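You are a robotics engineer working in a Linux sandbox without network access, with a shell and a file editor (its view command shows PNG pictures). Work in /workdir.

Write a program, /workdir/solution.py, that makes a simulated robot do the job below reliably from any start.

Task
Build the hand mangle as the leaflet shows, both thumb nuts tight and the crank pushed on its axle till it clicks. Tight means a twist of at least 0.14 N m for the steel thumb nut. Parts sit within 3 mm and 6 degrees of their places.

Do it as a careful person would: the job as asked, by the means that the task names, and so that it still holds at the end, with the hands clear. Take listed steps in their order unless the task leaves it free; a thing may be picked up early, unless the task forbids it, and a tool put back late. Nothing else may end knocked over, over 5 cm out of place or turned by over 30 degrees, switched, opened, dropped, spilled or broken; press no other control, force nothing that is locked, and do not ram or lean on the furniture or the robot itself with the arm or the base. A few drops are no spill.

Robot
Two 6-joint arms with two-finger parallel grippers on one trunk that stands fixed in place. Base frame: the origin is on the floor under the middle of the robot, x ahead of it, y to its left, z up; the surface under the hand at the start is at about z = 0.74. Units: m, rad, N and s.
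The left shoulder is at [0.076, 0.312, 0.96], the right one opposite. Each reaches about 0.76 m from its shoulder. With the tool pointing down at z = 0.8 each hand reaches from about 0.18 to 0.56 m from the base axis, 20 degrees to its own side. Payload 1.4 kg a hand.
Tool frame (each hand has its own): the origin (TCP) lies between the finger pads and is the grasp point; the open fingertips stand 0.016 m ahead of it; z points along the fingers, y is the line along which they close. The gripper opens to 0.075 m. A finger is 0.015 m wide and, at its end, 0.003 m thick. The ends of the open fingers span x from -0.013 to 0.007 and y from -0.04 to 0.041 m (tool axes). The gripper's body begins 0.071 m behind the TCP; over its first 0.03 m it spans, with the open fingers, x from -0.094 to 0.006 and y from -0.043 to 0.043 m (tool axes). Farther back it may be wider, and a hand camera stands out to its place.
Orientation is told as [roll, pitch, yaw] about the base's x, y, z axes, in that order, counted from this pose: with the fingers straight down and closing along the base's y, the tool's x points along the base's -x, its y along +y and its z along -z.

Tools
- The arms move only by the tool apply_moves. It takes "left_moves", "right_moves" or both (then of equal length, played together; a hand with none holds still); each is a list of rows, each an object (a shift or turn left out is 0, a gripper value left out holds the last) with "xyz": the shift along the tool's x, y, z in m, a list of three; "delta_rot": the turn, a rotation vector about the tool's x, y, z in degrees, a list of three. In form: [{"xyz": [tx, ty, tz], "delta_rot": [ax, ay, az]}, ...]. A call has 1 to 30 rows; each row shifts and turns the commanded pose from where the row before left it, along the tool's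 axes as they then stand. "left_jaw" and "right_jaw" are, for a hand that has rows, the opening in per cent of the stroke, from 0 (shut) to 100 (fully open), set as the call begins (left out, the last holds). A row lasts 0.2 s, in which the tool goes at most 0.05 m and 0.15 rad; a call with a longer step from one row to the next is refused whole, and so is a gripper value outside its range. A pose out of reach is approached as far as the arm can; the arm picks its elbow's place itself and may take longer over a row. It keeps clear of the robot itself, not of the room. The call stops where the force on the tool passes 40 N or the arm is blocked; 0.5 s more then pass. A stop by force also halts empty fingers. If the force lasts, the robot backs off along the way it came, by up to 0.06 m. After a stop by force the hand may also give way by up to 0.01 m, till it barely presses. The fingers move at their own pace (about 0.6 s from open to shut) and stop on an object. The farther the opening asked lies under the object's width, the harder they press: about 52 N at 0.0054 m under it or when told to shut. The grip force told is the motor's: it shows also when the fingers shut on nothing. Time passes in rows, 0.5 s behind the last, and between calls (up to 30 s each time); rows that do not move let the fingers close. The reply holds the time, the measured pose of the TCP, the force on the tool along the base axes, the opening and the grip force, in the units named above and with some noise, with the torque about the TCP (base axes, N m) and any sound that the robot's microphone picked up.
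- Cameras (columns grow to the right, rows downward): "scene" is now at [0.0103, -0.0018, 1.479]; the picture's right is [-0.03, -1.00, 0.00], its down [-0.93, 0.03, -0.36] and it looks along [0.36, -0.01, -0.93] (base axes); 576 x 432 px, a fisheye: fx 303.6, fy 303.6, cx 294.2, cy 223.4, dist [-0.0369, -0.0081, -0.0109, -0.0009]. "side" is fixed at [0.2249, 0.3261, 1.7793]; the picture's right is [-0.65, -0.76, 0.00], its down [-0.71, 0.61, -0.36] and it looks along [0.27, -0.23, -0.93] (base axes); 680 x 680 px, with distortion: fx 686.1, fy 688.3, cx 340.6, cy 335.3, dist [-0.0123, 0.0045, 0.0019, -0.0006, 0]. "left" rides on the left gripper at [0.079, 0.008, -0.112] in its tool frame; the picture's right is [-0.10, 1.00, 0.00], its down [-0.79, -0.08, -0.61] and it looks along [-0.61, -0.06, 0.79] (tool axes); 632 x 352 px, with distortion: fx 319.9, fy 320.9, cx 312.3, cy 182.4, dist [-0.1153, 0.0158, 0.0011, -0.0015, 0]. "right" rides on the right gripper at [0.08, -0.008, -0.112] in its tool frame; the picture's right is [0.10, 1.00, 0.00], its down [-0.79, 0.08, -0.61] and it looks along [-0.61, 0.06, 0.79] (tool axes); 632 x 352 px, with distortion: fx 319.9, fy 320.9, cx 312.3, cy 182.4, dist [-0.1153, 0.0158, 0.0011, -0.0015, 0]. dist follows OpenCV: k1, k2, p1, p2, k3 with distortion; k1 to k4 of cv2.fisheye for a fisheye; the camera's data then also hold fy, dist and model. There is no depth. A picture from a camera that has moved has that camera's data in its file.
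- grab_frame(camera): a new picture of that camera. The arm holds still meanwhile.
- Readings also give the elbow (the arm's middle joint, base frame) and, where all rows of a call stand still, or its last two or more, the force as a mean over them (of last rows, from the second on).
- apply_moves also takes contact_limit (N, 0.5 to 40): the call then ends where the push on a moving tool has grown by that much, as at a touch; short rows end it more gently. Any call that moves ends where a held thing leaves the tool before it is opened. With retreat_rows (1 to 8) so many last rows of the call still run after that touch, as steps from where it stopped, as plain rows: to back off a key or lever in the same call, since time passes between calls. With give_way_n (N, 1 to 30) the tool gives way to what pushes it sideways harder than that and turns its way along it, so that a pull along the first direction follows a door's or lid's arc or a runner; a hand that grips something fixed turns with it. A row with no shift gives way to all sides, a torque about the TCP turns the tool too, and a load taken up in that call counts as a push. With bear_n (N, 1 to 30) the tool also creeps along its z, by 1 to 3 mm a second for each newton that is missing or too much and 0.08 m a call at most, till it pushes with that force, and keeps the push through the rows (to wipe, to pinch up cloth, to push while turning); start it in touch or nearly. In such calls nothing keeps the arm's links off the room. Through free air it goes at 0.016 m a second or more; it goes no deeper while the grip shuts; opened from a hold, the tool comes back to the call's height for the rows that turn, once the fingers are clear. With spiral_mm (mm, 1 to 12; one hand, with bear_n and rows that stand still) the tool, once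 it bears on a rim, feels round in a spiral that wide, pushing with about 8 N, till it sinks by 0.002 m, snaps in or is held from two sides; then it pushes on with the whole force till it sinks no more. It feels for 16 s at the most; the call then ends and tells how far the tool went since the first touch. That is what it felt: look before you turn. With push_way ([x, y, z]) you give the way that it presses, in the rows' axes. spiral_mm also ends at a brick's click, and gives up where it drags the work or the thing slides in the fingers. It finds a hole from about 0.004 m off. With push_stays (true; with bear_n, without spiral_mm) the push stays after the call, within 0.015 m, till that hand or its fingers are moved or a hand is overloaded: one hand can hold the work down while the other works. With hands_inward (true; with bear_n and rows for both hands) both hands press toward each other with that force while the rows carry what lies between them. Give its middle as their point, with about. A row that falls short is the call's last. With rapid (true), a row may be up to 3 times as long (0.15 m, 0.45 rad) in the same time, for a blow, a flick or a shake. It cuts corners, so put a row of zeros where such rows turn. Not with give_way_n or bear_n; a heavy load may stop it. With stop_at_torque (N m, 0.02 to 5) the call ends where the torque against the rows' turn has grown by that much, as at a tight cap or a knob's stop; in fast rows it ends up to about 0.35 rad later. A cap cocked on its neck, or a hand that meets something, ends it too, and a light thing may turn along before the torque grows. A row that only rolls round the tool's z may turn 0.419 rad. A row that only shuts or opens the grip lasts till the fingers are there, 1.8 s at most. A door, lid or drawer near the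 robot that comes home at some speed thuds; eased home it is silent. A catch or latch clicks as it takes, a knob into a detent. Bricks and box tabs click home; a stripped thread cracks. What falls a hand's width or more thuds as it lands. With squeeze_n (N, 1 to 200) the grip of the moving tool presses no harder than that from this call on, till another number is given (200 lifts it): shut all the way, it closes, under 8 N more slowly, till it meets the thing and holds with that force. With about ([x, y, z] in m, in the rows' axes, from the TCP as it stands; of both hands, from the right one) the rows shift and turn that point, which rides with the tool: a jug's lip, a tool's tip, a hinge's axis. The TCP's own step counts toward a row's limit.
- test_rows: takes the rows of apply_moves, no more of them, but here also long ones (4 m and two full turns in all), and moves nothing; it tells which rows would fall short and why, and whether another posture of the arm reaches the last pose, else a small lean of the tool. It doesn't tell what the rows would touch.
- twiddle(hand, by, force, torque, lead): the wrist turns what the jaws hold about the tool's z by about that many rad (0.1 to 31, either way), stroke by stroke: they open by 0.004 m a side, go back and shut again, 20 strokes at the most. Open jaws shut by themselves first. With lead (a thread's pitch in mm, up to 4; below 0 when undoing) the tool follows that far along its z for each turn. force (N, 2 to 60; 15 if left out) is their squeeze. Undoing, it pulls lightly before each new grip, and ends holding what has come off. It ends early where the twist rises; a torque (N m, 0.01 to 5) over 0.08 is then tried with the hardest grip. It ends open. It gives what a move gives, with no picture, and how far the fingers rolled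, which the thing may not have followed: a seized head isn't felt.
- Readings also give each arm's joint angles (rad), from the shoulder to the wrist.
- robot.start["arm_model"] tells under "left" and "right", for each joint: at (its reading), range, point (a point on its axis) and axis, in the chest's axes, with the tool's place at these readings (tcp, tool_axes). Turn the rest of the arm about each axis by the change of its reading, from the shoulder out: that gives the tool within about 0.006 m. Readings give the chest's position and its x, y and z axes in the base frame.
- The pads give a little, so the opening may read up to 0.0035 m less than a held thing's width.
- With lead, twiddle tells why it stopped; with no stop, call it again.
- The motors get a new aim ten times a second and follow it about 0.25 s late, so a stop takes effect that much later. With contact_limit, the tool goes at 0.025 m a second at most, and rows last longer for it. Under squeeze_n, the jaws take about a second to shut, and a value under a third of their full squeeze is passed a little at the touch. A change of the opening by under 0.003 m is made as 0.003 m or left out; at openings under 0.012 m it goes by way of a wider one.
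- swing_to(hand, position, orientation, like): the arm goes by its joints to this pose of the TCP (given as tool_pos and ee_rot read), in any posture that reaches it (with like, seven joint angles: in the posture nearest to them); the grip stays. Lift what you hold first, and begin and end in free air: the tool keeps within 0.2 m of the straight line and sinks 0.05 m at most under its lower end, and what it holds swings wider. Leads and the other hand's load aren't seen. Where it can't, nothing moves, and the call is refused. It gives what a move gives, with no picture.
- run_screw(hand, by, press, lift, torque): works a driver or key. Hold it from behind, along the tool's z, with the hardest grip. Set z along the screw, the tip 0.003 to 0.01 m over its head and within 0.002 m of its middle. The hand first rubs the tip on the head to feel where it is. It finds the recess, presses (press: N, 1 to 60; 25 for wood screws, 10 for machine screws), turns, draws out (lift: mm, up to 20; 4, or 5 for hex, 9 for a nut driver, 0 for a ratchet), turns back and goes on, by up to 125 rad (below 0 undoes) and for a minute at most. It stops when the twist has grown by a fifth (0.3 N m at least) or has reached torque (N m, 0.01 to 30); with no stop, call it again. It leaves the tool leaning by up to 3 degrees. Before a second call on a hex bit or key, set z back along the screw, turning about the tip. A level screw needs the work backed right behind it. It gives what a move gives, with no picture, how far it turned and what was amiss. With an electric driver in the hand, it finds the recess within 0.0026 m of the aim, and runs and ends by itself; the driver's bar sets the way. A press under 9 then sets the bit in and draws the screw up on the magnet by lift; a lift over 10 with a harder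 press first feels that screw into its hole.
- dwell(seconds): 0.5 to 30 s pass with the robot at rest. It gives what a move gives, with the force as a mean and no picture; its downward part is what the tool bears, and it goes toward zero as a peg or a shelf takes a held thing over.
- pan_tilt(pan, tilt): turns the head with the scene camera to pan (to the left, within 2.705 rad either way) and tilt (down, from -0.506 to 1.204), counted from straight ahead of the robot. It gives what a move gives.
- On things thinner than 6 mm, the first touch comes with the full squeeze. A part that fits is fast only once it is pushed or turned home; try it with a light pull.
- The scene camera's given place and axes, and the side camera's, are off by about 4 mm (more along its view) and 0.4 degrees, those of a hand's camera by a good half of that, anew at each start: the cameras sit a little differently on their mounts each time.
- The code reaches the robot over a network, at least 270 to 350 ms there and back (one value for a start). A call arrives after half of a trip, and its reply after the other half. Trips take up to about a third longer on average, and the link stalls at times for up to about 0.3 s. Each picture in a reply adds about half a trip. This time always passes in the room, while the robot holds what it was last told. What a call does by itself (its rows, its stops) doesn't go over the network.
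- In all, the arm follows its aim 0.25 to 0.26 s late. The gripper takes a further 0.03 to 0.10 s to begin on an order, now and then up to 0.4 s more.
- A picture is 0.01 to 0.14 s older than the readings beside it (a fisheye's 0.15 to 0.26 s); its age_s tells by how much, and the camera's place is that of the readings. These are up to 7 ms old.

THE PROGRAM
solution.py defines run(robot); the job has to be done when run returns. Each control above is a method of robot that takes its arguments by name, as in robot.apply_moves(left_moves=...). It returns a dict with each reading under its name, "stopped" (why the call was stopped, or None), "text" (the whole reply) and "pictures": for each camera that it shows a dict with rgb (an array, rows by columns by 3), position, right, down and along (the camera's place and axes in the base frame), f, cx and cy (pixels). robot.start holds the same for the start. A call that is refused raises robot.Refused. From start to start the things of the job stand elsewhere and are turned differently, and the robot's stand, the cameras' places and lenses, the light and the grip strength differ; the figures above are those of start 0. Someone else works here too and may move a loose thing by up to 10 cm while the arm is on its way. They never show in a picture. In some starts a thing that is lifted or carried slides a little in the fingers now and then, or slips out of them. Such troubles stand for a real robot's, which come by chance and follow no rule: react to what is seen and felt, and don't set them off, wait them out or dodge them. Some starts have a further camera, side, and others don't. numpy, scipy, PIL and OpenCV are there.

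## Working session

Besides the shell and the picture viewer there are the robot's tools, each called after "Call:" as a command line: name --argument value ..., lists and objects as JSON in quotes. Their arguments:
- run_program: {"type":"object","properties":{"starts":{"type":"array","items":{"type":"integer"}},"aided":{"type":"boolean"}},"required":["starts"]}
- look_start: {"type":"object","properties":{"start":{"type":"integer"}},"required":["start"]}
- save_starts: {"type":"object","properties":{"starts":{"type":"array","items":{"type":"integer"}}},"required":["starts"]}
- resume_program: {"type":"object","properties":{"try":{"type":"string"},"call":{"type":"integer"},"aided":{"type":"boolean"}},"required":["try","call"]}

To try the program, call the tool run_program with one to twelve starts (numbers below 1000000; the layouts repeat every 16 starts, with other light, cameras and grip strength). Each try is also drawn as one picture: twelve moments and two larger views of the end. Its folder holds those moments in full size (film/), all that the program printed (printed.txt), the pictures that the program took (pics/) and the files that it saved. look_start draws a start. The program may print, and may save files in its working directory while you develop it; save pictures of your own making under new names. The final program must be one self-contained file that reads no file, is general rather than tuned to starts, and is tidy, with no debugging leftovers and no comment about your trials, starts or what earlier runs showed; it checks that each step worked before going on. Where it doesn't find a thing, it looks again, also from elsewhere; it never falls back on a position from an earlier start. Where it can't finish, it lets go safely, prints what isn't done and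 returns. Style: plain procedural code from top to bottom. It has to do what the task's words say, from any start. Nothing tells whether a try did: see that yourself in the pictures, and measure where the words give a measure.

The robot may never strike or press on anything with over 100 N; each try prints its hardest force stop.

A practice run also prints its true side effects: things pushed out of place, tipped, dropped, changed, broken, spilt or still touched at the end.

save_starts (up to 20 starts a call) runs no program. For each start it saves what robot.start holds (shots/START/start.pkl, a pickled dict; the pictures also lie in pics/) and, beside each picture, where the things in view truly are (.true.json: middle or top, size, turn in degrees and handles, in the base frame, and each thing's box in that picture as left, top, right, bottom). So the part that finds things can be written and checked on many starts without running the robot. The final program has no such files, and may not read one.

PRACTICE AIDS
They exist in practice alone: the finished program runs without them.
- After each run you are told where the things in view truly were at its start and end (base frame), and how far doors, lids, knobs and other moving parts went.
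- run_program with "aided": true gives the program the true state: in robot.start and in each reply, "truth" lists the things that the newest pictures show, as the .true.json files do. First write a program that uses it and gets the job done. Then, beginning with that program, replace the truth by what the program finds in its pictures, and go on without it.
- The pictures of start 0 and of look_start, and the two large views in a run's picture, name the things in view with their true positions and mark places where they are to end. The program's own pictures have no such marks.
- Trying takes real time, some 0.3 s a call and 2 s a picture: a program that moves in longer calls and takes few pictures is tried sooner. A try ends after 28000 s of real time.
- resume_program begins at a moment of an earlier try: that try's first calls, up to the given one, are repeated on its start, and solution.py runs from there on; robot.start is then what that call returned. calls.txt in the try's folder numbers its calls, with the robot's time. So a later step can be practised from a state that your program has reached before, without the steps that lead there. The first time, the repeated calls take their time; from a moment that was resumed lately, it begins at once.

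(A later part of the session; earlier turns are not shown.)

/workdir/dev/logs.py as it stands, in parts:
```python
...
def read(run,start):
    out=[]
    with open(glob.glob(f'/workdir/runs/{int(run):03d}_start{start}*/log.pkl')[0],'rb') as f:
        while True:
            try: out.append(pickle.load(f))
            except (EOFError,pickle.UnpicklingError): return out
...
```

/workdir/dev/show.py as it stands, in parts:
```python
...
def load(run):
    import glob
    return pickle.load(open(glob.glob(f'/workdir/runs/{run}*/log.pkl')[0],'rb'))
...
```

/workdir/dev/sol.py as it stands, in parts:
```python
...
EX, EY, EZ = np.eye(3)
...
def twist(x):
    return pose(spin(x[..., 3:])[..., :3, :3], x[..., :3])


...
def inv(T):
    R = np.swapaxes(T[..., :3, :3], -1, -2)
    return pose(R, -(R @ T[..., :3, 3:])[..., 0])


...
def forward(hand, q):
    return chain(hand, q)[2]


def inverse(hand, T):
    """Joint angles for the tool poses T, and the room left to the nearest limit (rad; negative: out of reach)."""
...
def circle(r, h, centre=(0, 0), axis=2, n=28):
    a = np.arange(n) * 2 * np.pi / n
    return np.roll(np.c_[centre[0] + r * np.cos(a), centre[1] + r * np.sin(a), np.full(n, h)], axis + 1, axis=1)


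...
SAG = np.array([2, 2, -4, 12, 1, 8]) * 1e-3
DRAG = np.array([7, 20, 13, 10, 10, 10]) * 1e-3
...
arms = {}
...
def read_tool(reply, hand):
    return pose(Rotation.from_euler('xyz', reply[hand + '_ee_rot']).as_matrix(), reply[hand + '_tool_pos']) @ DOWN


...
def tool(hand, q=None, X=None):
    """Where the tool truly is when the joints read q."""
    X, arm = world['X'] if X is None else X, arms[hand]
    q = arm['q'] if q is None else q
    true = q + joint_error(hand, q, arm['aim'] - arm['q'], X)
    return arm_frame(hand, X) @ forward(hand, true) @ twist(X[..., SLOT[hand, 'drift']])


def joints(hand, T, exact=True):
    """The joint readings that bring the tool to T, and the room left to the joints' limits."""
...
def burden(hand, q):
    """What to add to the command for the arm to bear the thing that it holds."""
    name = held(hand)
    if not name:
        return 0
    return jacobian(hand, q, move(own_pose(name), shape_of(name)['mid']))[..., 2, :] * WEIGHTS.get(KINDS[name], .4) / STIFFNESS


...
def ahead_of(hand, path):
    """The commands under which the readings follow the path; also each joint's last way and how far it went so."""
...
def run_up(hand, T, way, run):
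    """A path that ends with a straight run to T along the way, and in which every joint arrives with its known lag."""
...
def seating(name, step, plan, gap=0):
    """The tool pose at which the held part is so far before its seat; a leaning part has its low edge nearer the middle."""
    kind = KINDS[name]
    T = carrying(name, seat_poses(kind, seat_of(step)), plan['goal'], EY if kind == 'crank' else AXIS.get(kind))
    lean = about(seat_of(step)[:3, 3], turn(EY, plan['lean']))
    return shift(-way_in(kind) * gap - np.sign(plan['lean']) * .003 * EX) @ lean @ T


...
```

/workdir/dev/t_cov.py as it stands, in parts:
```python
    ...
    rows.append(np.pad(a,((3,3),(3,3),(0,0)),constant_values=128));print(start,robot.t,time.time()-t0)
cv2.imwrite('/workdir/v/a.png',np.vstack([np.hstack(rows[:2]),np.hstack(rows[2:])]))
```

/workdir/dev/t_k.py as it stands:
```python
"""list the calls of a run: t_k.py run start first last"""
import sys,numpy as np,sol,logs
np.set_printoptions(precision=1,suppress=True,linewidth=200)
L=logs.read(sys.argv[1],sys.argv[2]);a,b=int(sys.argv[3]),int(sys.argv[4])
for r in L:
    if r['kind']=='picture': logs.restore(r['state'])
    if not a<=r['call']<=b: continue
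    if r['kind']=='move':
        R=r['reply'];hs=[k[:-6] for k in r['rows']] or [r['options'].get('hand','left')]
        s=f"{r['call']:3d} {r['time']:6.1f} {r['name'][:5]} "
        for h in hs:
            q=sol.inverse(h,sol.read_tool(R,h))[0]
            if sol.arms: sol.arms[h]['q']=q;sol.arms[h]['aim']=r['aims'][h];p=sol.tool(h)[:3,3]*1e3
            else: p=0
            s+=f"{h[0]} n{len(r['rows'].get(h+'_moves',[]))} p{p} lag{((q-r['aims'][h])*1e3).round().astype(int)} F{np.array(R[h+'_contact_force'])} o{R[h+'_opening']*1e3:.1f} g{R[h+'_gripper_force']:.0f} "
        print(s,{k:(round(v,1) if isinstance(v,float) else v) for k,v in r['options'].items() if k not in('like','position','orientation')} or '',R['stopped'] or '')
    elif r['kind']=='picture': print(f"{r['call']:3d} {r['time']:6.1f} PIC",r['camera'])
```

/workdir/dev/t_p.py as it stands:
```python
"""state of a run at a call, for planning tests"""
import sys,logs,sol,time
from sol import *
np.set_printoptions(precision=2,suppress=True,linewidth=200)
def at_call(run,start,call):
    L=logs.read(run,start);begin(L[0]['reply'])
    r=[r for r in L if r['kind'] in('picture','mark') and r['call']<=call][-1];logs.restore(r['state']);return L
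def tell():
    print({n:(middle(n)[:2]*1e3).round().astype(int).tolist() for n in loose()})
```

```bash
cd /workdir && sed -n 75,154p src/a_geometry.py; grep -n "def joints" -A16 src/c_belief.py; grep -n "def tool" -A12 src/c_belief.py; grep -n "SAG\b.*=\|DRAG\b.*=\|STIFFNESS *=" src/*.py | head; sed -n '/^def viewpoints/,/^def imagined/p' src/e_moving.py
```

```text
def adjoint(T):
    R, p = T[:3, :3], T[:3, 3]
    return np.block([[R, np.cross(p, R.T).T], [np.zeros((3, 3)), R]])


def bend(a, b):
    """The shortest turn that takes direction a into direction b."""
    axis = np.cross(a, b)
    return turn(unit(axis), np.arctan2(np.linalg.norm(axis), np.dot(a, b)))


def about(point, R):
    return shift(point) @ R @ shift(-np.asarray(point))


def grid(*axes):
    return np.stack(np.meshgrid(*axes, indexing='ij'), -1).reshape(-1, len(axes))


def products(*sets):
    out = np.eye(4)[None]
    for s in sets:
        out = (out[:, None] @ np.reshape(s, (1, -1, 4, 4))).reshape(-1, 4, 4)
    return out


def turns(axis, n):
    return turn(axis, np.arange(n) * 2 * np.pi / n)


# ---------------------------------------------------------------- the arms' kinematics

SIDE = {'left': 1, 'right': -1}
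OTHER = {'left': 'right', 'right': 'left'}
DOWN = turn(EY, np.pi)
Q_LOW = np.array([-2.583, -1.535, 0.035, -1.535, 0.035, -2.059])
Q_HIGH = np.array([3.019, 2.059, 3.054, 1.535, 3.106, 2.059])
FLANGE = at(166.3, 0, -44) @ turn(EY, np.pi / 2)


def chain(hand, q):
    """The frames of elbow, wrist and tool at the joint angles q, in the robot's base frame."""
    s = SIDE[hand]
    upper = at(60, 300 * s, 960) @ turn(EZ, -s * q[..., 0]) @ at(20) @ turn(EY, q[..., 1])
    elbow = upper @ at(z=264) @ turn(EY, q[..., 2] - np.pi / 2)
    wrist = elbow @ at(245, 0, 60) @ turn(EY, q[..., 3])
    return elbow, wrist, wrist @ at(74) @ turn(EZ, s * (q[..., 4] - np.pi / 2)) @ turn(EX, -s * q[..., 5]) @ FLANGE


def forward(hand, q):
    return chain(hand, q)[2]


def inverse(hand, T):
    """Joint angles for the tool poses T, and the room left to the nearest limit (rad; negative: out of reach)."""
    s = SIDE[hand]
    F = T @ inv(FLANGE)
    W = F[..., :3, 3] - [0.06, 0.3 * s, 0.96]
    swing = np.arctan2(W[..., 1], W[..., 0])
    R = turn(EZ, -swing) @ F
    pitch, yaw = np.arctan2(-R[..., 2, 0], R[..., 0, 0]), np.arcsin(R[..., 1, 0].clip(-1, 1))
    roll = np.arctan2(-R[..., 1, 2], R[..., 1, 1])
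    r, h = np.hypot(W[..., 0], W[..., 1]) - 0.02 - 0.074 * np.cos(pitch), W[..., 2] + 0.074 * np.sin(pitch)
    a, b = 0.264, np.hypot(0.245, 0.06)
    c = (r * r + h * h - a * a - b * b) / (2 * a * b)
    knee = np.arccos(c.clip(-1, 1))
    q1 = np.arctan2(r, h) - np.arctan2(b * np.sin(knee), a + b * np.cos(knee))
    q2 = knee + np.arctan2(0.06, 0.245)
    q = np.stack([-s * swing, q1, q2, pitch - q1 - q2 + np.pi / 2, np.pi / 2 + s * yaw, -s * roll], -1)
    return q, np.minimum(np.minimum(q - Q_LOW, Q_HIGH - q).min(-1), (0.97 - c) * 1.5)


def jacobian(hand, q, point=(0, 0, 0)):
    """How a point of the tool shifts and how the tool turns (base axes) with each joint."""
    T = forward(hand, np.asarray(q)[..., None, :] + np.eye(7, 6) * 1e-6) @ shift(point)
    D = T[..., :6, :, :] - T[..., 6:, :, :]
    S = D[..., :3, :3] @ np.swapaxes(T[..., 6:, :3, :3], -1, -2)
    return np.swapaxes(np.concatenate([D[..., :3, 3], S[..., [2, 0, 1], [1, 2, 0]]], -1), -1, -2) / 1e-6


116:def joints(hand, T, exact=True):
117-    """The joint readings that bring the tool to T, and the room left to the joints' limits."""
118-    X, arm = world['X'], arms[hand]
119-    true, room = inverse(hand, inv(arm_frame(hand, X)) @ T @ inv(twist(X[SLOT[hand, 'drift']])))
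120-    q = true - joint_error(hand, arm['q'], arm['aim'] - arm['q'], X)
121-    if exact:
122-        q = true - joint_error(hand, q, arm['aim'] - arm['q'], X)
123-    return q, np.minimum(np.minimum(q - Q_LOW, Q_HIGH - q).min(-1), room + .05)
124-
125-
126-def own_pose(name, X=None):
127-    return things[name]['T'] @ twist((world['X'] if X is None else X)[SLOT[name]])
128-
129-
130-def where(name):
131-    hand = things[name]['hand']
132-    return tool(hand) @ own_pose(name) if hand else own_pose(name)
108:def tool(hand, q=None, X=None):
109-    """Where the tool truly is when the joints read q."""
110-    X, arm = world['X'] if X is None else X, arms[hand]
111-    q = arm['q'] if q is None else q
112-    true = q + joint_error(hand, q, arm['aim'] - arm['q'], X)
113-    return arm_frame(hand, X) @ forward(hand, true) @ twist(X[..., SLOT[hand, 'drift']])
114-
115-
116-def joints(hand, T, exact=True):
117-    """The joint readings that bring the tool to T, and the room left to the joints' limits."""
118-    X, arm = world['X'], arms[hand]
119-    true, room = inverse(hand, inv(arm_frame(hand, X)) @ T @ inv(twist(X[SLOT[hand, 'drift']])))
120-    q = true - joint_error(hand, arm['q'], arm['aim'] - arm['q'], X)
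src/c_belief.py:16:SAG = np.array([2, 2, -4, 12, 1, 8]) * 1e-3
src/c_belief.py:17:DRAG = np.array([7, 20, 13, 10, 10, 10]) * 1e-3
src/c_belief.py:18:STIFFNESS = np.array([80, 80, 80, 13, 10, 10])
def viewpoints(hand, target, distance, posed):
    """Places from which a hand's camera has a point in the part of its picture that the fingers leave free.
    Returns their tool poses and joint angles, how well each can be taken, and bearing, elevation, distance and pan."""
    toward = target - move(stand(), [.06, .3 * SIDE[hand], .96])
    looks = grid(np.arange(-80, 81, 20) * DEG, np.array([15, 28, 41, 55, 70]) * DEG, [.85, 1, 1.25], np.array([0, -22, 22]) * DEG)
    aside, elevation, far, pan = looks.T
    sight = turn(EZ, np.arctan2(toward[1], toward[0]) + aside) @ turn(EY, elevation) @ pose(np.array([[0, 0, 1], [1, 0, 0], [0, 1, 0]]))
    T = shift(target) @ sight @ shift(np.outer(-far * distance, EZ)) @ turn(EY, pan) @ turn(EX, -15 * DEG) @ inv(arms[hand]['eye'])
    q, room = joints(hand, T, False)
    near = np.argsort(-room)[:max((room > .05).sum(), 10)]
    gap = clearance(T[near], np.vstack([hand_balls(arms[hand]['opening']), finger_balls(0)]), posed)
    worth = (30 * np.minimum(room[near] - .15, 0) + 300 * (gap - .03) - 50 * ((room[near] < .05) | (gap < .012)) -
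             10 * np.maximum(q[near, 0] - .8, 0) + 8 * (luck(hand, T[near]) - 1))
    return T[near], q[near], worth - .1 * np.abs(q[near] - arms[hand]['q']).sum(1), looks[near]


def look_from(robot, hand, q):
    """Takes an empty hand to the joint angles q and shuts the fingers, which then hide least, once they have been sighted."""
    world['intent'] = hand, tool(hand, q)
    travel(robot, hand, q)
    opening = 0 if arms[hand]['sighted'] else .075
    if abs(arms[hand]['opening'] - opening) > .01:
        set_jaws(robot, hand, opening, 4)


def view(robot, target, distance=.25, hands=tuple(SIDE), askew=0):
    """Looks at a point from a good place; askew (rad) asks for a view more from one side."""
    best = []
    for hand in hands:
        T, q, worth, looks = viewpoints(hand, target, distance, obstacles(hand))
        aside, elevation, far, pan = looks.T
        rays = target + unit((T @ arms[hand]['eye'])[:, :3, 3] - target)[:, None] * np.arange(.05, .2, .01)[:, None]
        score = (worth + 80 * clearance(shift(rays), balls(np.zeros(3), 0), obstacles(hand), .012).min(1) -
                 (aside - askew) ** 2 - 3 * (elevation - 55 * DEG) ** 2 - 8 * (far - 1) ** 2 - 4 * pan ** 2 -
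                 2 * np.linalg.norm(target - move(stand(), [.06, .3 * SIDE[hand], .75])))
        best.append((score.max(), hand, q[score.argmax()]))
    score, hand, q = max(best, key=lambda option: option[0])
    look_from(robot, hand, q)
    return look(robot, hand)


def imagined(hand, T):
```

```bash
cd /workdir/dev && python3 t_k.py 17 24 279 297 | grep -v PIC | cut -c1-100; python3 - <<'EOF'
from t_p import *
L=at_call(17,24,299)
h='left';print(tool(h)[:3,3]*1e3,tool(h,arms[h]['aim'])[:3,3]*1e3);print(arms[h]['lag']*1e3, burden(h,arms[h]['q'])*1e3)
plan=dict(hand=h,goal=tool(h),lean=0)
T=seating('frame_1',1,plan,.144);print(T[:3,3]*1e3,tool(h,joints(h,T)[0])[:3,3]*1e3)
P=run_up(h,T,-EZ,.012);print((P-P[-1])*1e3);a=ahead_of(h,P);print(a[1],(a[0][-1]-P[-1])*1e3,(arms[h]['q']-P[-1])*1e3)
EOF
```

```text
279  730.4 apply l n6 p[-21.1 177.6  78.3] lag[  8 -13  21 -17 -19  -1] F[ 0.8 -1.1  4.6] o15.6 g55 
280  732.6 apply l n6 p[-23.7 178.6 102.4] lag[  6  38  56 -32 -20  -1] F[ 0.4  0.  -3.1] o15.6 g54 
281  736.9 apply l n16 p[-22.   95.  260.1] lag[ -1 -17  79 -14  -2   7] F[-2.4  0.2 -2.9] o15.6 g56
282  742.5 apply r n21 p[  4.  -69.6 208.3] lag[ -2  22 -17  18  16 -11] F[ 2.1  0.6 -0.5] o62.3 g0 
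283  744.6 apply r n4 p[  3.5 -69.2 208.3] lag[ -1  21 -16  16  16  -7] F[1.7 1.  0.6] o0.0 g40  {'r
286  748.9 apply l n10 p[-22.2  98.5 238.6] lag[ -3  15  41  -2 -24 -17] F[ 2.4 -1.3  1.1] o15.6 g55
287  752.2 apply l n12 p[-22.1  98.3 238.3] lag[ -4   9  41  -2 -26 -15] F[ 2.  -0.6  0.8] o15.6 g54
288  755.6 apply l n12 p[-21.2  97.7 237.9] lag[ -2  13  30   4 -23 -17] F[ 1.6 -0.6  0.5] o15.6 g55
291  760.5 apply l n13 p[-21.5  98.2 239. ] lag[ -3  12  31   6 -25 -14] F[ 3.  -1.3  2.8] o15.6 g55
292  764.0 apply l n13 p[-20.5  98.6 238.7] lag[ -4   7  39  -3 -26 -19] F[ 2.3 -2.4  2.2] o15.6 g55
293  767.6 apply l n13 p[-20.7  98.2 238.8] lag[ -6  13  26   7 -28 -16] F[ 2.7 -1.6  2.8] o15.6 g55
296  772.5 apply l n13 p[-19.3  97.6 238.8] lag[ -4  12  30  -1 -24 -19] F[ 2.5 -1.6  1.6] o15.6 g55
297  775.9 apply l n13 p[-21.7  98.5 239.3] lag[ -5   1  47  -7 -26 -18] F[ 1.4 -0.6  3.1] o15.6 g55
[-21.13  98.21 238.54] [-14.36  97.51 249.29]
[[  8.67   3.22  29.     4.55  -4.31   7.27]
 [ -4.78 -25.67   3.    -9.88 -27.62 -19.16]] [ 0.   -8.62 -5.74 -3.01 -1.37  0.29]
[-17.46  96.96 243.62] [-17.46  96.96 243.62]
[[  -1.12    7.01   -7.09   18.87   -1.78   -2.81]
 [  -3.83   16.78  -58.01   52.65   -5.02   -5.64]
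 [  -6.6    26.75 -109.98   87.13   -8.32   -8.53]
 [  -8.     31.81 -136.37  104.63  -10.    -10.  ]
 [  -5.43   26.64 -115.86   89.28   -6.71   -6.77]
 [  -2.79   21.31  -94.73   73.47   -3.32   -3.45]
 [  -0.22   16.14  -74.23   58.12   -0.03   -0.22]
 [  -0.18   12.51  -58.67   46.18   -0.02   -0.18]
 [  -0.13    9.09  -43.48   34.41   -0.02   -0.13]
 [  -0.09    5.87  -28.66   22.8    -0.01   -0.09]
 [  -0.04    2.85  -14.17   11.33   -0.01   -0.04]
 [   0.      0.      0.      0.      0.      0.  ]]
[1 0 1 0 1 1] [  4.78 -11.94  -8.85  -8.36  26.25  19.49] [ 0.22  2.2  18.    2.23 -0.18 -1.41]
```

```bash
cd /workdir/dev && cat > t_lag.py <<'EOF'
import logs,sol,pickle,sys
from sol import *
out=[]
for s in (16,17,18,21,22,24,30,19,27):
    L=logs.read(17,s);prev={}
    for r in L:
        if r['kind']=='picture': st=r['state']
        if r['kind']=='move' and r['name']=='apply_moves' and len(r['rows'])==1:
            h=list(r['rows'])[0][:-6];R=r['reply'];rows=r['rows'][h+'_moves']
            if R['stopped'] or len(rows)<8 or 'stop_at_torque' in r['options']: continue
            T=forward(h,r['aims'][h]);qs=[r['aims'][h]]
            for row in rows[::-1][:8]:
                T=T@inv(twist(np.r_[row['xyz'],np.radians(row['delta_rot'])]));qs.append(inverse(h,T)[0])
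            qs=np.array(qs);q=inverse(h,read_tool(R,h))[0]
            d=qs[0]-qs[4];mono=(np.diff(qs[:6],axis=0)*d<=1e-6).all(0)
            out.append(np.r_[s,h=='left',r['call'],r['time'],q,q-r['aims'][h],d*mono,R[h+'_opening'],R[h+'_gripper_force'],R[h+'_contact_force']])
    del L
np.save('/tmp/lag.npy',np.array(out))
EOF
python3 t_lag.py; python3 - <<'EOF'
import numpy as np,cv2
A=np.load('/tmp/lag.npy');print(A.shape)
q,lag,d=A[:,4:10],A[:,10:16]*1e3,A[:,16:22]*1e3
im=np.full((760,1280,3),255,np.uint8)
def plot(k,x,y,col,xr,yr,title):
    ox,oy=(k%3)*426,(k//3)*380
    for a,b,c in zip(x,y,col): cv2.circle(im,(ox+int(20+390*np.clip((a-xr[0])/(xr[1]-xr[0]),0,1)),oy+int(360-340*np.clip((b-yr[0])/(yr[1]-yr[0]),0,1))),1,c,-1)
    for v in range(yr[0],yr[1]+1,20): cv2.putText(im,str(v),(ox,oy+int(360-340*(v-yr[0])/(yr[1]-yr[0]))),0,.35,(0,0,0))
    cv2.putText(im,f'{title} {xr}',(ox+60,oy+15),0,.5,(0,0,0))
for k,(j,x,xr,t) in enumerate([(2,q[:,2],(.5,2.8),'elbow lag vs q2'),(2,q[:,1]+q[:,2],(1,3),'elbow lag vs q1+q2'),(2,q[:,1],(-1,1.4),'elbow vs q1'),(1,q[:,1],(-1,1.4),'shoulder vs q1'),(3,q[:,3],(-1,1.6),'w3 vs q3'),(2,A[:,3],(0,3000),'elbow vs time')]):
    m=np.abs(d[:,j])>25
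    col=[(255,0,0) if v>0 else (0,0,255) for v in d[m,j]]
    plot(k,x[m],lag[m,j],col,xr,(-60,100),t)
cv2.imwrite('/workdir/v/a.png',im)
EOF
```

```text
(3153, 27)
```

View /workdir/v/a.png

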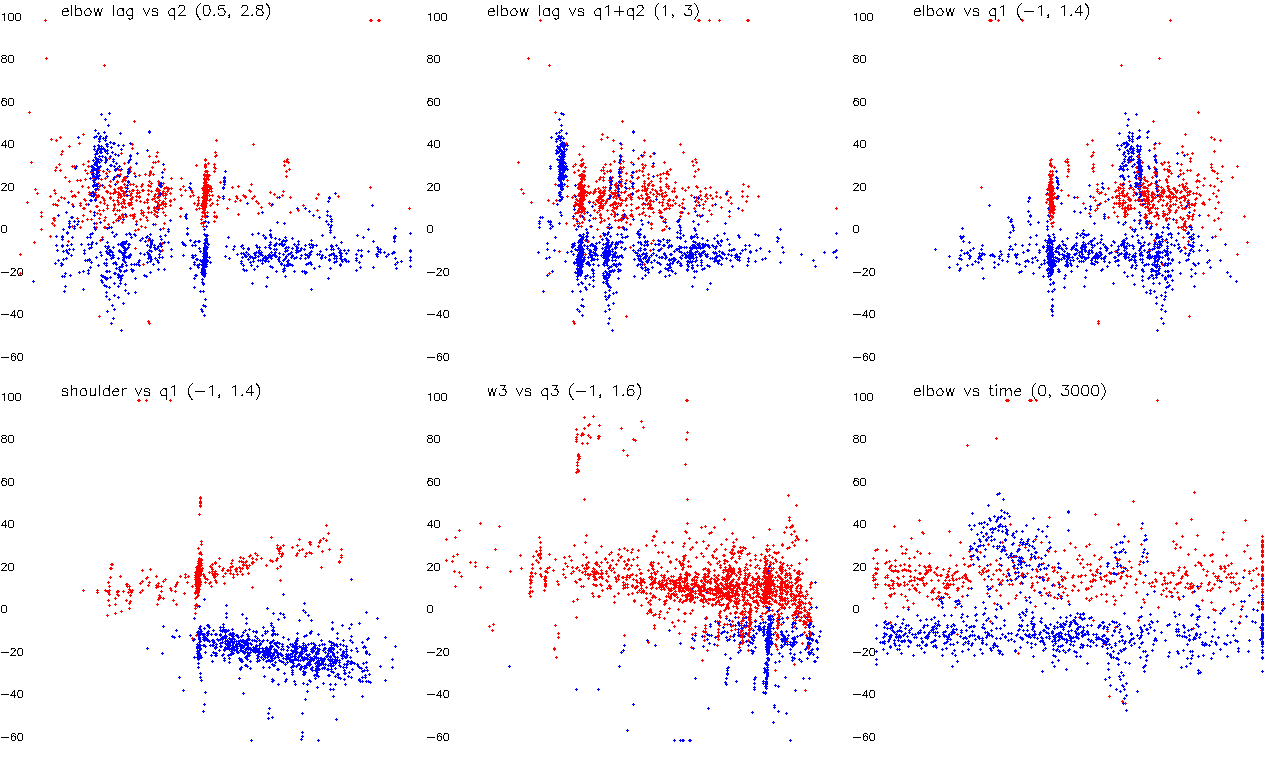

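```bash
cd /workdir/dev && python3 - <<'EOF'
from t_p import *
np.set_printoptions(precision=0,suppress=True,linewidth=200)
for s,a,b in ((24,30,284),(18,250,366)):
  L=logs.read(17,s)
  for r in L:
    if r['kind']=='move' and a<=r['call']<=b:
        h='left';R=r['reply']
        if 'left_moves' in r['rows'] and len(r['rows'])==1 and len(r['rows']['left_moves'])>9 or r['options'].get('hand')==h or R['stopped']:
            q=inverse(h,read_tool(R,h))[0];lag=q-r['aims'][h]
            ex=lag-np.clip(lag,SAG-DRAG-.006,SAG+DRAG+.006)
            extra=[l[:100] for l in R['text'].split('\n') if not l.startswith(('left_','right_','chest','head','time'))]
            if np.abs(ex).max()>.006 or r['name']!='apply_moves' or extra: print(s,r['call'],r['name'][:5],lag*1e3,q*100,extra)
EOF
```

```text
24 35 apply [ -8.  -1. -13.   9.  11.  11.] [-31.   1. 252.  30. 121. -83.] ["left joints allow a turn about the tool's z of: [1.222, -3.142]"]
24 36 apply [ -5. -13. -10.  13. -10. -11.] [-27.   7. 255.  19. 121. -81.] ["left joints allow a turn about the tool's z of: [1.222, -3.142]"]
24 38 apply [ -5. -20.  -1.   8.  -9. -11.] [-25.  18. 259.   2. 122. -78.] ["left joints allow a turn about the tool's z of: [1.222, -3.142]"]
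24 39 apply [ -3. -15.   7.   8.  -3.  -5.] [-24.  19. 259.   2. 122. -78.] ["left joints allow a turn about the tool's z of: [1.222, -3.142]"]
24 40 apply [ -4. -16.   7.  13.  -6.  -6.] [-25.  19. 258.   3. 121. -78.] ["left joints allow a turn about the tool's z of: [1.222, -3.142]"]
24 43 apply [ -3. -20.  12.  14. -14.  11.] [  27.   78.  147.   90.  169. -129.] ["left joints allow a turn about the tool's z of: [0.698, -3.491]"]
24 45 apply [ -1. -21. -11.  10. -15. -10.] [  26.   83.  145.   84.  169. -129.] ["left joints allow a turn about the tool's z of: [0.698, -3.491]"]
24 51 apply [  4.  14. -10. -10.  11. -11.] [-74.  10. 159. 114. 153. -14.] ["left joints allow a turn about the tool's z of: [1.92, -2.269]"]
24 67 apply [ -5.  -9. -13.   4.   6. -14.] [ 16.  51. 195.  79. 146.  35.] ["left joints allow a turn about the tool's z of: [2.443, -1.745]"]
24 68 apply [ -5. -19. -11.  12.  -6.  -9.] [ 17.  53. 200.  72. 147.  36.] ["left joints allow a turn about the tool's z of: [2.618, -1.745]"]
24 70 apply [-10. -17.  -7.   6.  -4. -12.] [ 18.  61. 203.  61. 147.  36.] ["left joints allow a turn about the tool's z of: [2.618, -1.745]"]
24 71 apply [ -8. -17. -12.  11.  -5. -13.] [ 19.  61. 203.  62. 146.  36.] ["left joints allow a turn about the tool's z of: [2.618, -1.745]"]
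24 74 apply [ -7. -10.  15.   6. -16.  13.] [ 20.  59. 183.  79. 165. -82.] ["left joints allow a turn about the tool's z of: [1.222, -2.967]"]
24 76 apply [ -5. -22.  -1.  -1. -14.  -8.] [ 20.  63. 186.  70. 166. -81.] ["left joints allow a turn about the tool's z of: [1.222, -2.967]"]
24 82 apply [  5.  14.  17. -10.  14. -13.] [-74.  10. 159. 115. 154. -14.] ["left joints allow a turn about the tool's z of: [1.92, -2.269]"]
24 114 apply [  3. -25.  26.  -1. -17.  16.] [ 122.  122.   77.  122.  209. -137.] ["left joints allow a turn about the tool's z of: [0.524, -0.349]"]
24 115 apply [  5. -19. -13.  11. -16.  12.] [ 118.  124.   81.  114.  211. -141.] ["left joints allow a turn about the tool's z of: [0.524, -0.524]"]
24 117 apply [  6. -19.  -6.  10. -13.   9.] [ 115.  120.   97.   94.  209. -144.] ["left joints allow a turn about the tool's z of: [0.524, -1.222]"]
24 118 apply [  6. -20. -19.  19. -17.  10.] [ 115.  120.   95.   95.  208. -143.] ["left joints allow a turn about the tool's z of: [0.524, -1.047]"]
24 119 apply [  5. -22. -10.  13. -18.  10.] [ 115.  120.   97.   94.  209. -144.] ["left joints allow a turn about the tool's z of: [0.524, -1.92]"]
24 122 apply [  4. -18.  -9.  23. -22. -10.] [105.  77. 160.  21. 223.  90.] ["left joints allow a turn about the tool's z of: [2.967, -1.047]"]
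24 124 apply [  1. -25.  -5.  13. -15. -15.] [102.  83. 154.  31. 208.  95.] ["left joints allow a turn about the tool's z of: [3.142, -1.047]"]
24 130 apply [ -5. -21. -12.  14. -11. -10.] [ 90.  94. 119.  70. 175.  91.] ["left joints allow a turn about the tool's z of: [2.967, -1.047]"]
24 136 apply [ 10.  17. -14.  -3.  12.  17.] [-74.  10. 159. 117. 153. -13.] ["left joints allow a turn about the tool's z of: [1.92, -2.269]"]
24 181 apply [ -4. -19.   9.  16. -10.  10.] [-27.  83. 128.  96. 153. -25.] ["left joints allow a turn about the tool's z of: [1.745, -2.443]"]
24 182 apply [ -6. -22. -11.  10. -10.  -9.] [-27.  86. 133.  88. 153. -25.] ["left joints allow a turn about the tool's z of: [1.745, -2.269]"]
24 184 apply [ -7. -25. -10.  10. -12. -12.] [-26.  91. 136.  81. 153. -25.] ["left joints allow a turn about the tool's z of: [1.745, -2.269]"]
24 220 apply [  6.  16.  17. -10.   9. -12.] [-75.  10. 160. 115. 152. -14.] ["left joints allow a turn about the tool's z of: [1.92, -2.269]"]
24 226 apply [  4.  16.  10.  -7.   9. -13.] [-75.  10. 159. 115. 152. -14.] ["right joints allow a turn about the tool's z of: [2.443, -1.745]", 'stopped in row 6 (right hand): the held thing left the tool; the commanded pose is now the measured ']
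24 255 apply [-0. -1.  4. 13. 19. -1.] [   3.   37.  206.   90.   62. -162.] ["left joints allow a turn about the tool's z of: [0.349, -3.84]"]
24 273 apply [ -3.  -9.  47.  -4. -20. -20.] [ 23.  44. 168.  99. 169. 171.] ["left joints allow a turn about the tool's z of: [3.84, -0.175]"]
24 274 apply [  7. -14.  18.  -6. -19.   2.] [ 22.  47. 172.  92. 170. 171.] ["left joints allow a turn about the tool's z of: [3.84, -0.349]"]
24 276 apply [ 11. -11.  16.  -5. -20.   4.] [ 21.  51. 178.  82. 170. 170.] ["left joints allow a turn about the tool's z of: [3.84, -0.349]"]
24 277 apply [ 13.  -7.   9.  -0. -20.   4.] [ 21.  51. 177.  83. 170. 169.] ["left joints allow a turn about the tool's z of: [3.84, -0.349]"]
24 278 apply [  9. -13.  21. -11. -20.  -2.] [ 20.  50. 178.  81. 170. 169.] ["left joints allow a turn about the tool's z of: [3.84, -0.349]"]
24 281 apply [ -1. -17.  79. -14.  -2.   7.] [ 43.  54. 100. 139. 156.  35.] ["left joints allow a turn about the tool's z of: [2.443, -1.745]"]
18 250 apply [  3. -28.   1.  -2. -13. -17.] [ -4.  88. 133.  95. 153.  -2.] ["left joints allow a turn about the tool's z of: [2.094, -2.094]"]
18 252 apply [  1. -26.  -4.   5. -11. -11.] [ -5.  93. 135.  88. 153.  -1.] ["left joints allow a turn about the tool's z of: [2.094, -2.094]"]
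18 253 apply [  0. -33.   8.   2. -10. -12.] [ -5.  92. 136.  87. 153.  -2.] ["left joints allow a turn about the tool's z of: [2.094, -2.094]"]
18 254 apply [  0. -33.   2.   4. -12. -13.] [ -4.  93. 135.  88. 153.  -1.] ["left joints allow a turn about the tool's z of: [2.094, -2.094]"]
18 289 apply [-10.  12.  11. -25.  10. -27.] [ 25.  32. 218.  80. 142.  68.] ["left joints allow a turn about the tool's z of: [2.967, -1.396]"]
18 290 apply [ -4. -18.  -1.   3.  -5. -16.] [ 27.  38. 221.  71. 143.  71.] ["left joints allow a turn about the tool's z of: [2.967, -1.222]"]
18 292 apply [-11. -18.   5.  -4.  11. -18.] [ 27.  44. 227.  59. 142.  71.] ["left joints allow a turn about the tool's z of: [2.618, -1.222]"]
18 293 apply [ -6. -22.   2.  -0.  10. -17.] [ 29.  43. 226.  59. 142.  72.] ["left joints allow a turn about the tool's z of: [2.618, -1.222]"]
18 294 apply [ -3. -17.  -1.  -1.   9. -13.] [ 28.  44. 226.  59. 142.  72.] ["left joints allow a turn about the tool's z of: [2.618, -1.222]"]
18 297 apply [  5. -18.  11.   9.  -5.  10.] [ 67.  90. 115. 117. 167. -97.] ["left joints allow a turn about the tool's z of: [1.047, -3.142]"]
18 302 apply [  3. -28.  10.  -5. -13. -11.] [ 67.  86. 133.  97. 170. -97.] ["left joints allow a turn about the tool's z of: [1.047, -3.142]"]
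18 303 apply [  4. -29.  17.  -2. -11. -11.] [ 67.  87. 133.  98. 171. -97.] ["left joints allow a turn about the tool's z of: [1.047, -3.142]"]
18 304 apply [  5. -28.  12.  -4. -12.  -8.] [ 67.  87. 132.  98. 170. -97.] ["left joints allow a turn about the tool's z of: [1.047, -3.142]"]
18 307 apply [  4. -30.  16. -10. -11. -16.] [ 67.  86. 134.  96. 170. -98.] ["left joints allow a turn about the tool's z of: [1.047, -3.142]"]
18 308 apply [  4. -30.  14.  -6. -14. -13.] [ 67.  86. 134.  97. 169. -97.] ["left joints allow a turn about the tool's z of: [1.047, -3.142]"]
18 309 apply [  5. -32.  10.   0. -10. -13.] [ 67.  86. 133.  97. 170. -97.] ["left joints allow a turn about the tool's z of: [1.047, -3.142]"]
18 312 apply [  4. -28.  11.  -6. -12. -14.] [ 66.  87. 134.  97. 170. -97.] ["left joints allow a turn about the tool's z of: [1.047, -3.142]"]
18 313 apply [  6. -29.  10.  -3.  -9.  -9.] [ 67.  86. 133.  97. 170. -97.] ["left joints allow a turn about the tool's z of: [1.047, -3.142]"]
18 325 apply [  8. -22.  -1.   0.  -8. -35.] [ 40.  33. 149. 138. 183. 136.] ["left joints allow a turn about the tool's z of: [3.665, -0.524]"]
18 327 apply [ 10. -30.   5.  -0. -14.   8.] [ 32.  52. 161. 111. 186. 183.] ["left joints allow a turn about the tool's z of: [4.014, -0.175]"]
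18 329 apply [  5. -27.  -0.   1. -14.   4.] [ 29.  54. 168. 100. 187. 180.] ["left joints allow a turn about the tool's z of: [4.014, -0.175]"]
18 330 apply [  5. -28.   4.  -2. -12.   2.] [ 29.  54. 169. 100. 187. 180.] ["left joints allow a turn about the tool's z of: [4.014, -0.175]"]
18 333 apply [ -3. -18.  56.  -1.   3.   3.] [ 45.  37. 124. 124. 164.  37.] ["left joints allow a turn about the tool's z of: [2.443, -1.745]"]
18 337 apply [ -0.  15.  22.  11. -12. -11.] [ 47.  34. 132. 116. 165.  36.] ["left joints allow a turn about the tool's z of: [2.443, -1.745]"]
18 338 apply [  1.  15.  12.  14. -14. -12.] [ 46.  35. 131. 117. 164.  36.] ["left joints allow a turn about the tool's z of: [2.443, -1.745]"]
18 339 apply [  3.  18.  17.  10. -10.  -8.] [ 46.  35. 132. 116. 165.  37.] ["left joints allow a turn about the tool's z of: [2.443, -1.745]"]
18 342 apply [ 4. 20. 11. 18. -7. -5.] [ 46.  34. 131. 117. 165.  37.] ["left joints allow a turn about the tool's z of: [2.443, -1.745]"]
18 343 apply [ 3. 23.  8. 17. -9. -8.] [ 46.  34. 131. 116. 165.  36.] ["left joints allow a turn about the tool's z of: [2.443, -1.745]"]
18 359 apply [  3. -19.  16.  10.  12.   3.] [  -3.   80.  115.  127.  101. -169.] ["left joints allow a turn about the tool's z of: [0.349, -3.84]"]
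18 360 apply [ -8. -19.  -4.   6.  12. -18.] [  -1.   80.  122.  118.  100. -167.] ["left joints allow a turn about the tool's z of: [0.349, -3.84]"]
18 362 apply [ -2. -31.   9.  -4.  14.  -4.] [   4.   80.  132.  106.  100. -161.] ["left joints allow a turn about the tool's z of: [0.349, -3.84]"]
18 363 apply [ -5. -33.   1.   4.  10. -15.] [   3.   81.  130.  108.  100. -164.] ["left joints allow a turn about the tool's z of: [0.349, -3.84]"]
18 366 apply [  7. -37.  82.  -0. -18.  -7.] [ 90.  77.  66. 136. 188.  75.] ["left joints allow a turn about the tool's z of: [2.967, -1.222]"]
```

```bash
cd /workdir; wc -l src/*.py
```

```text
   154 src/a_geometry.py
   174 src/b_shapes.py
   168 src/c_belief.py
   359 src/d_seeing.py
   333 src/d_spotting.py
   399 src/e_moving.py
   289 src/f_planning.py
    62 src/g_start.py
   192 src/h_handling.py
    77 src/i_pressing.py
   102 src/i_screwing.py
   292 src/j_building.py
    63 src/k_run.py
  2664 total
```

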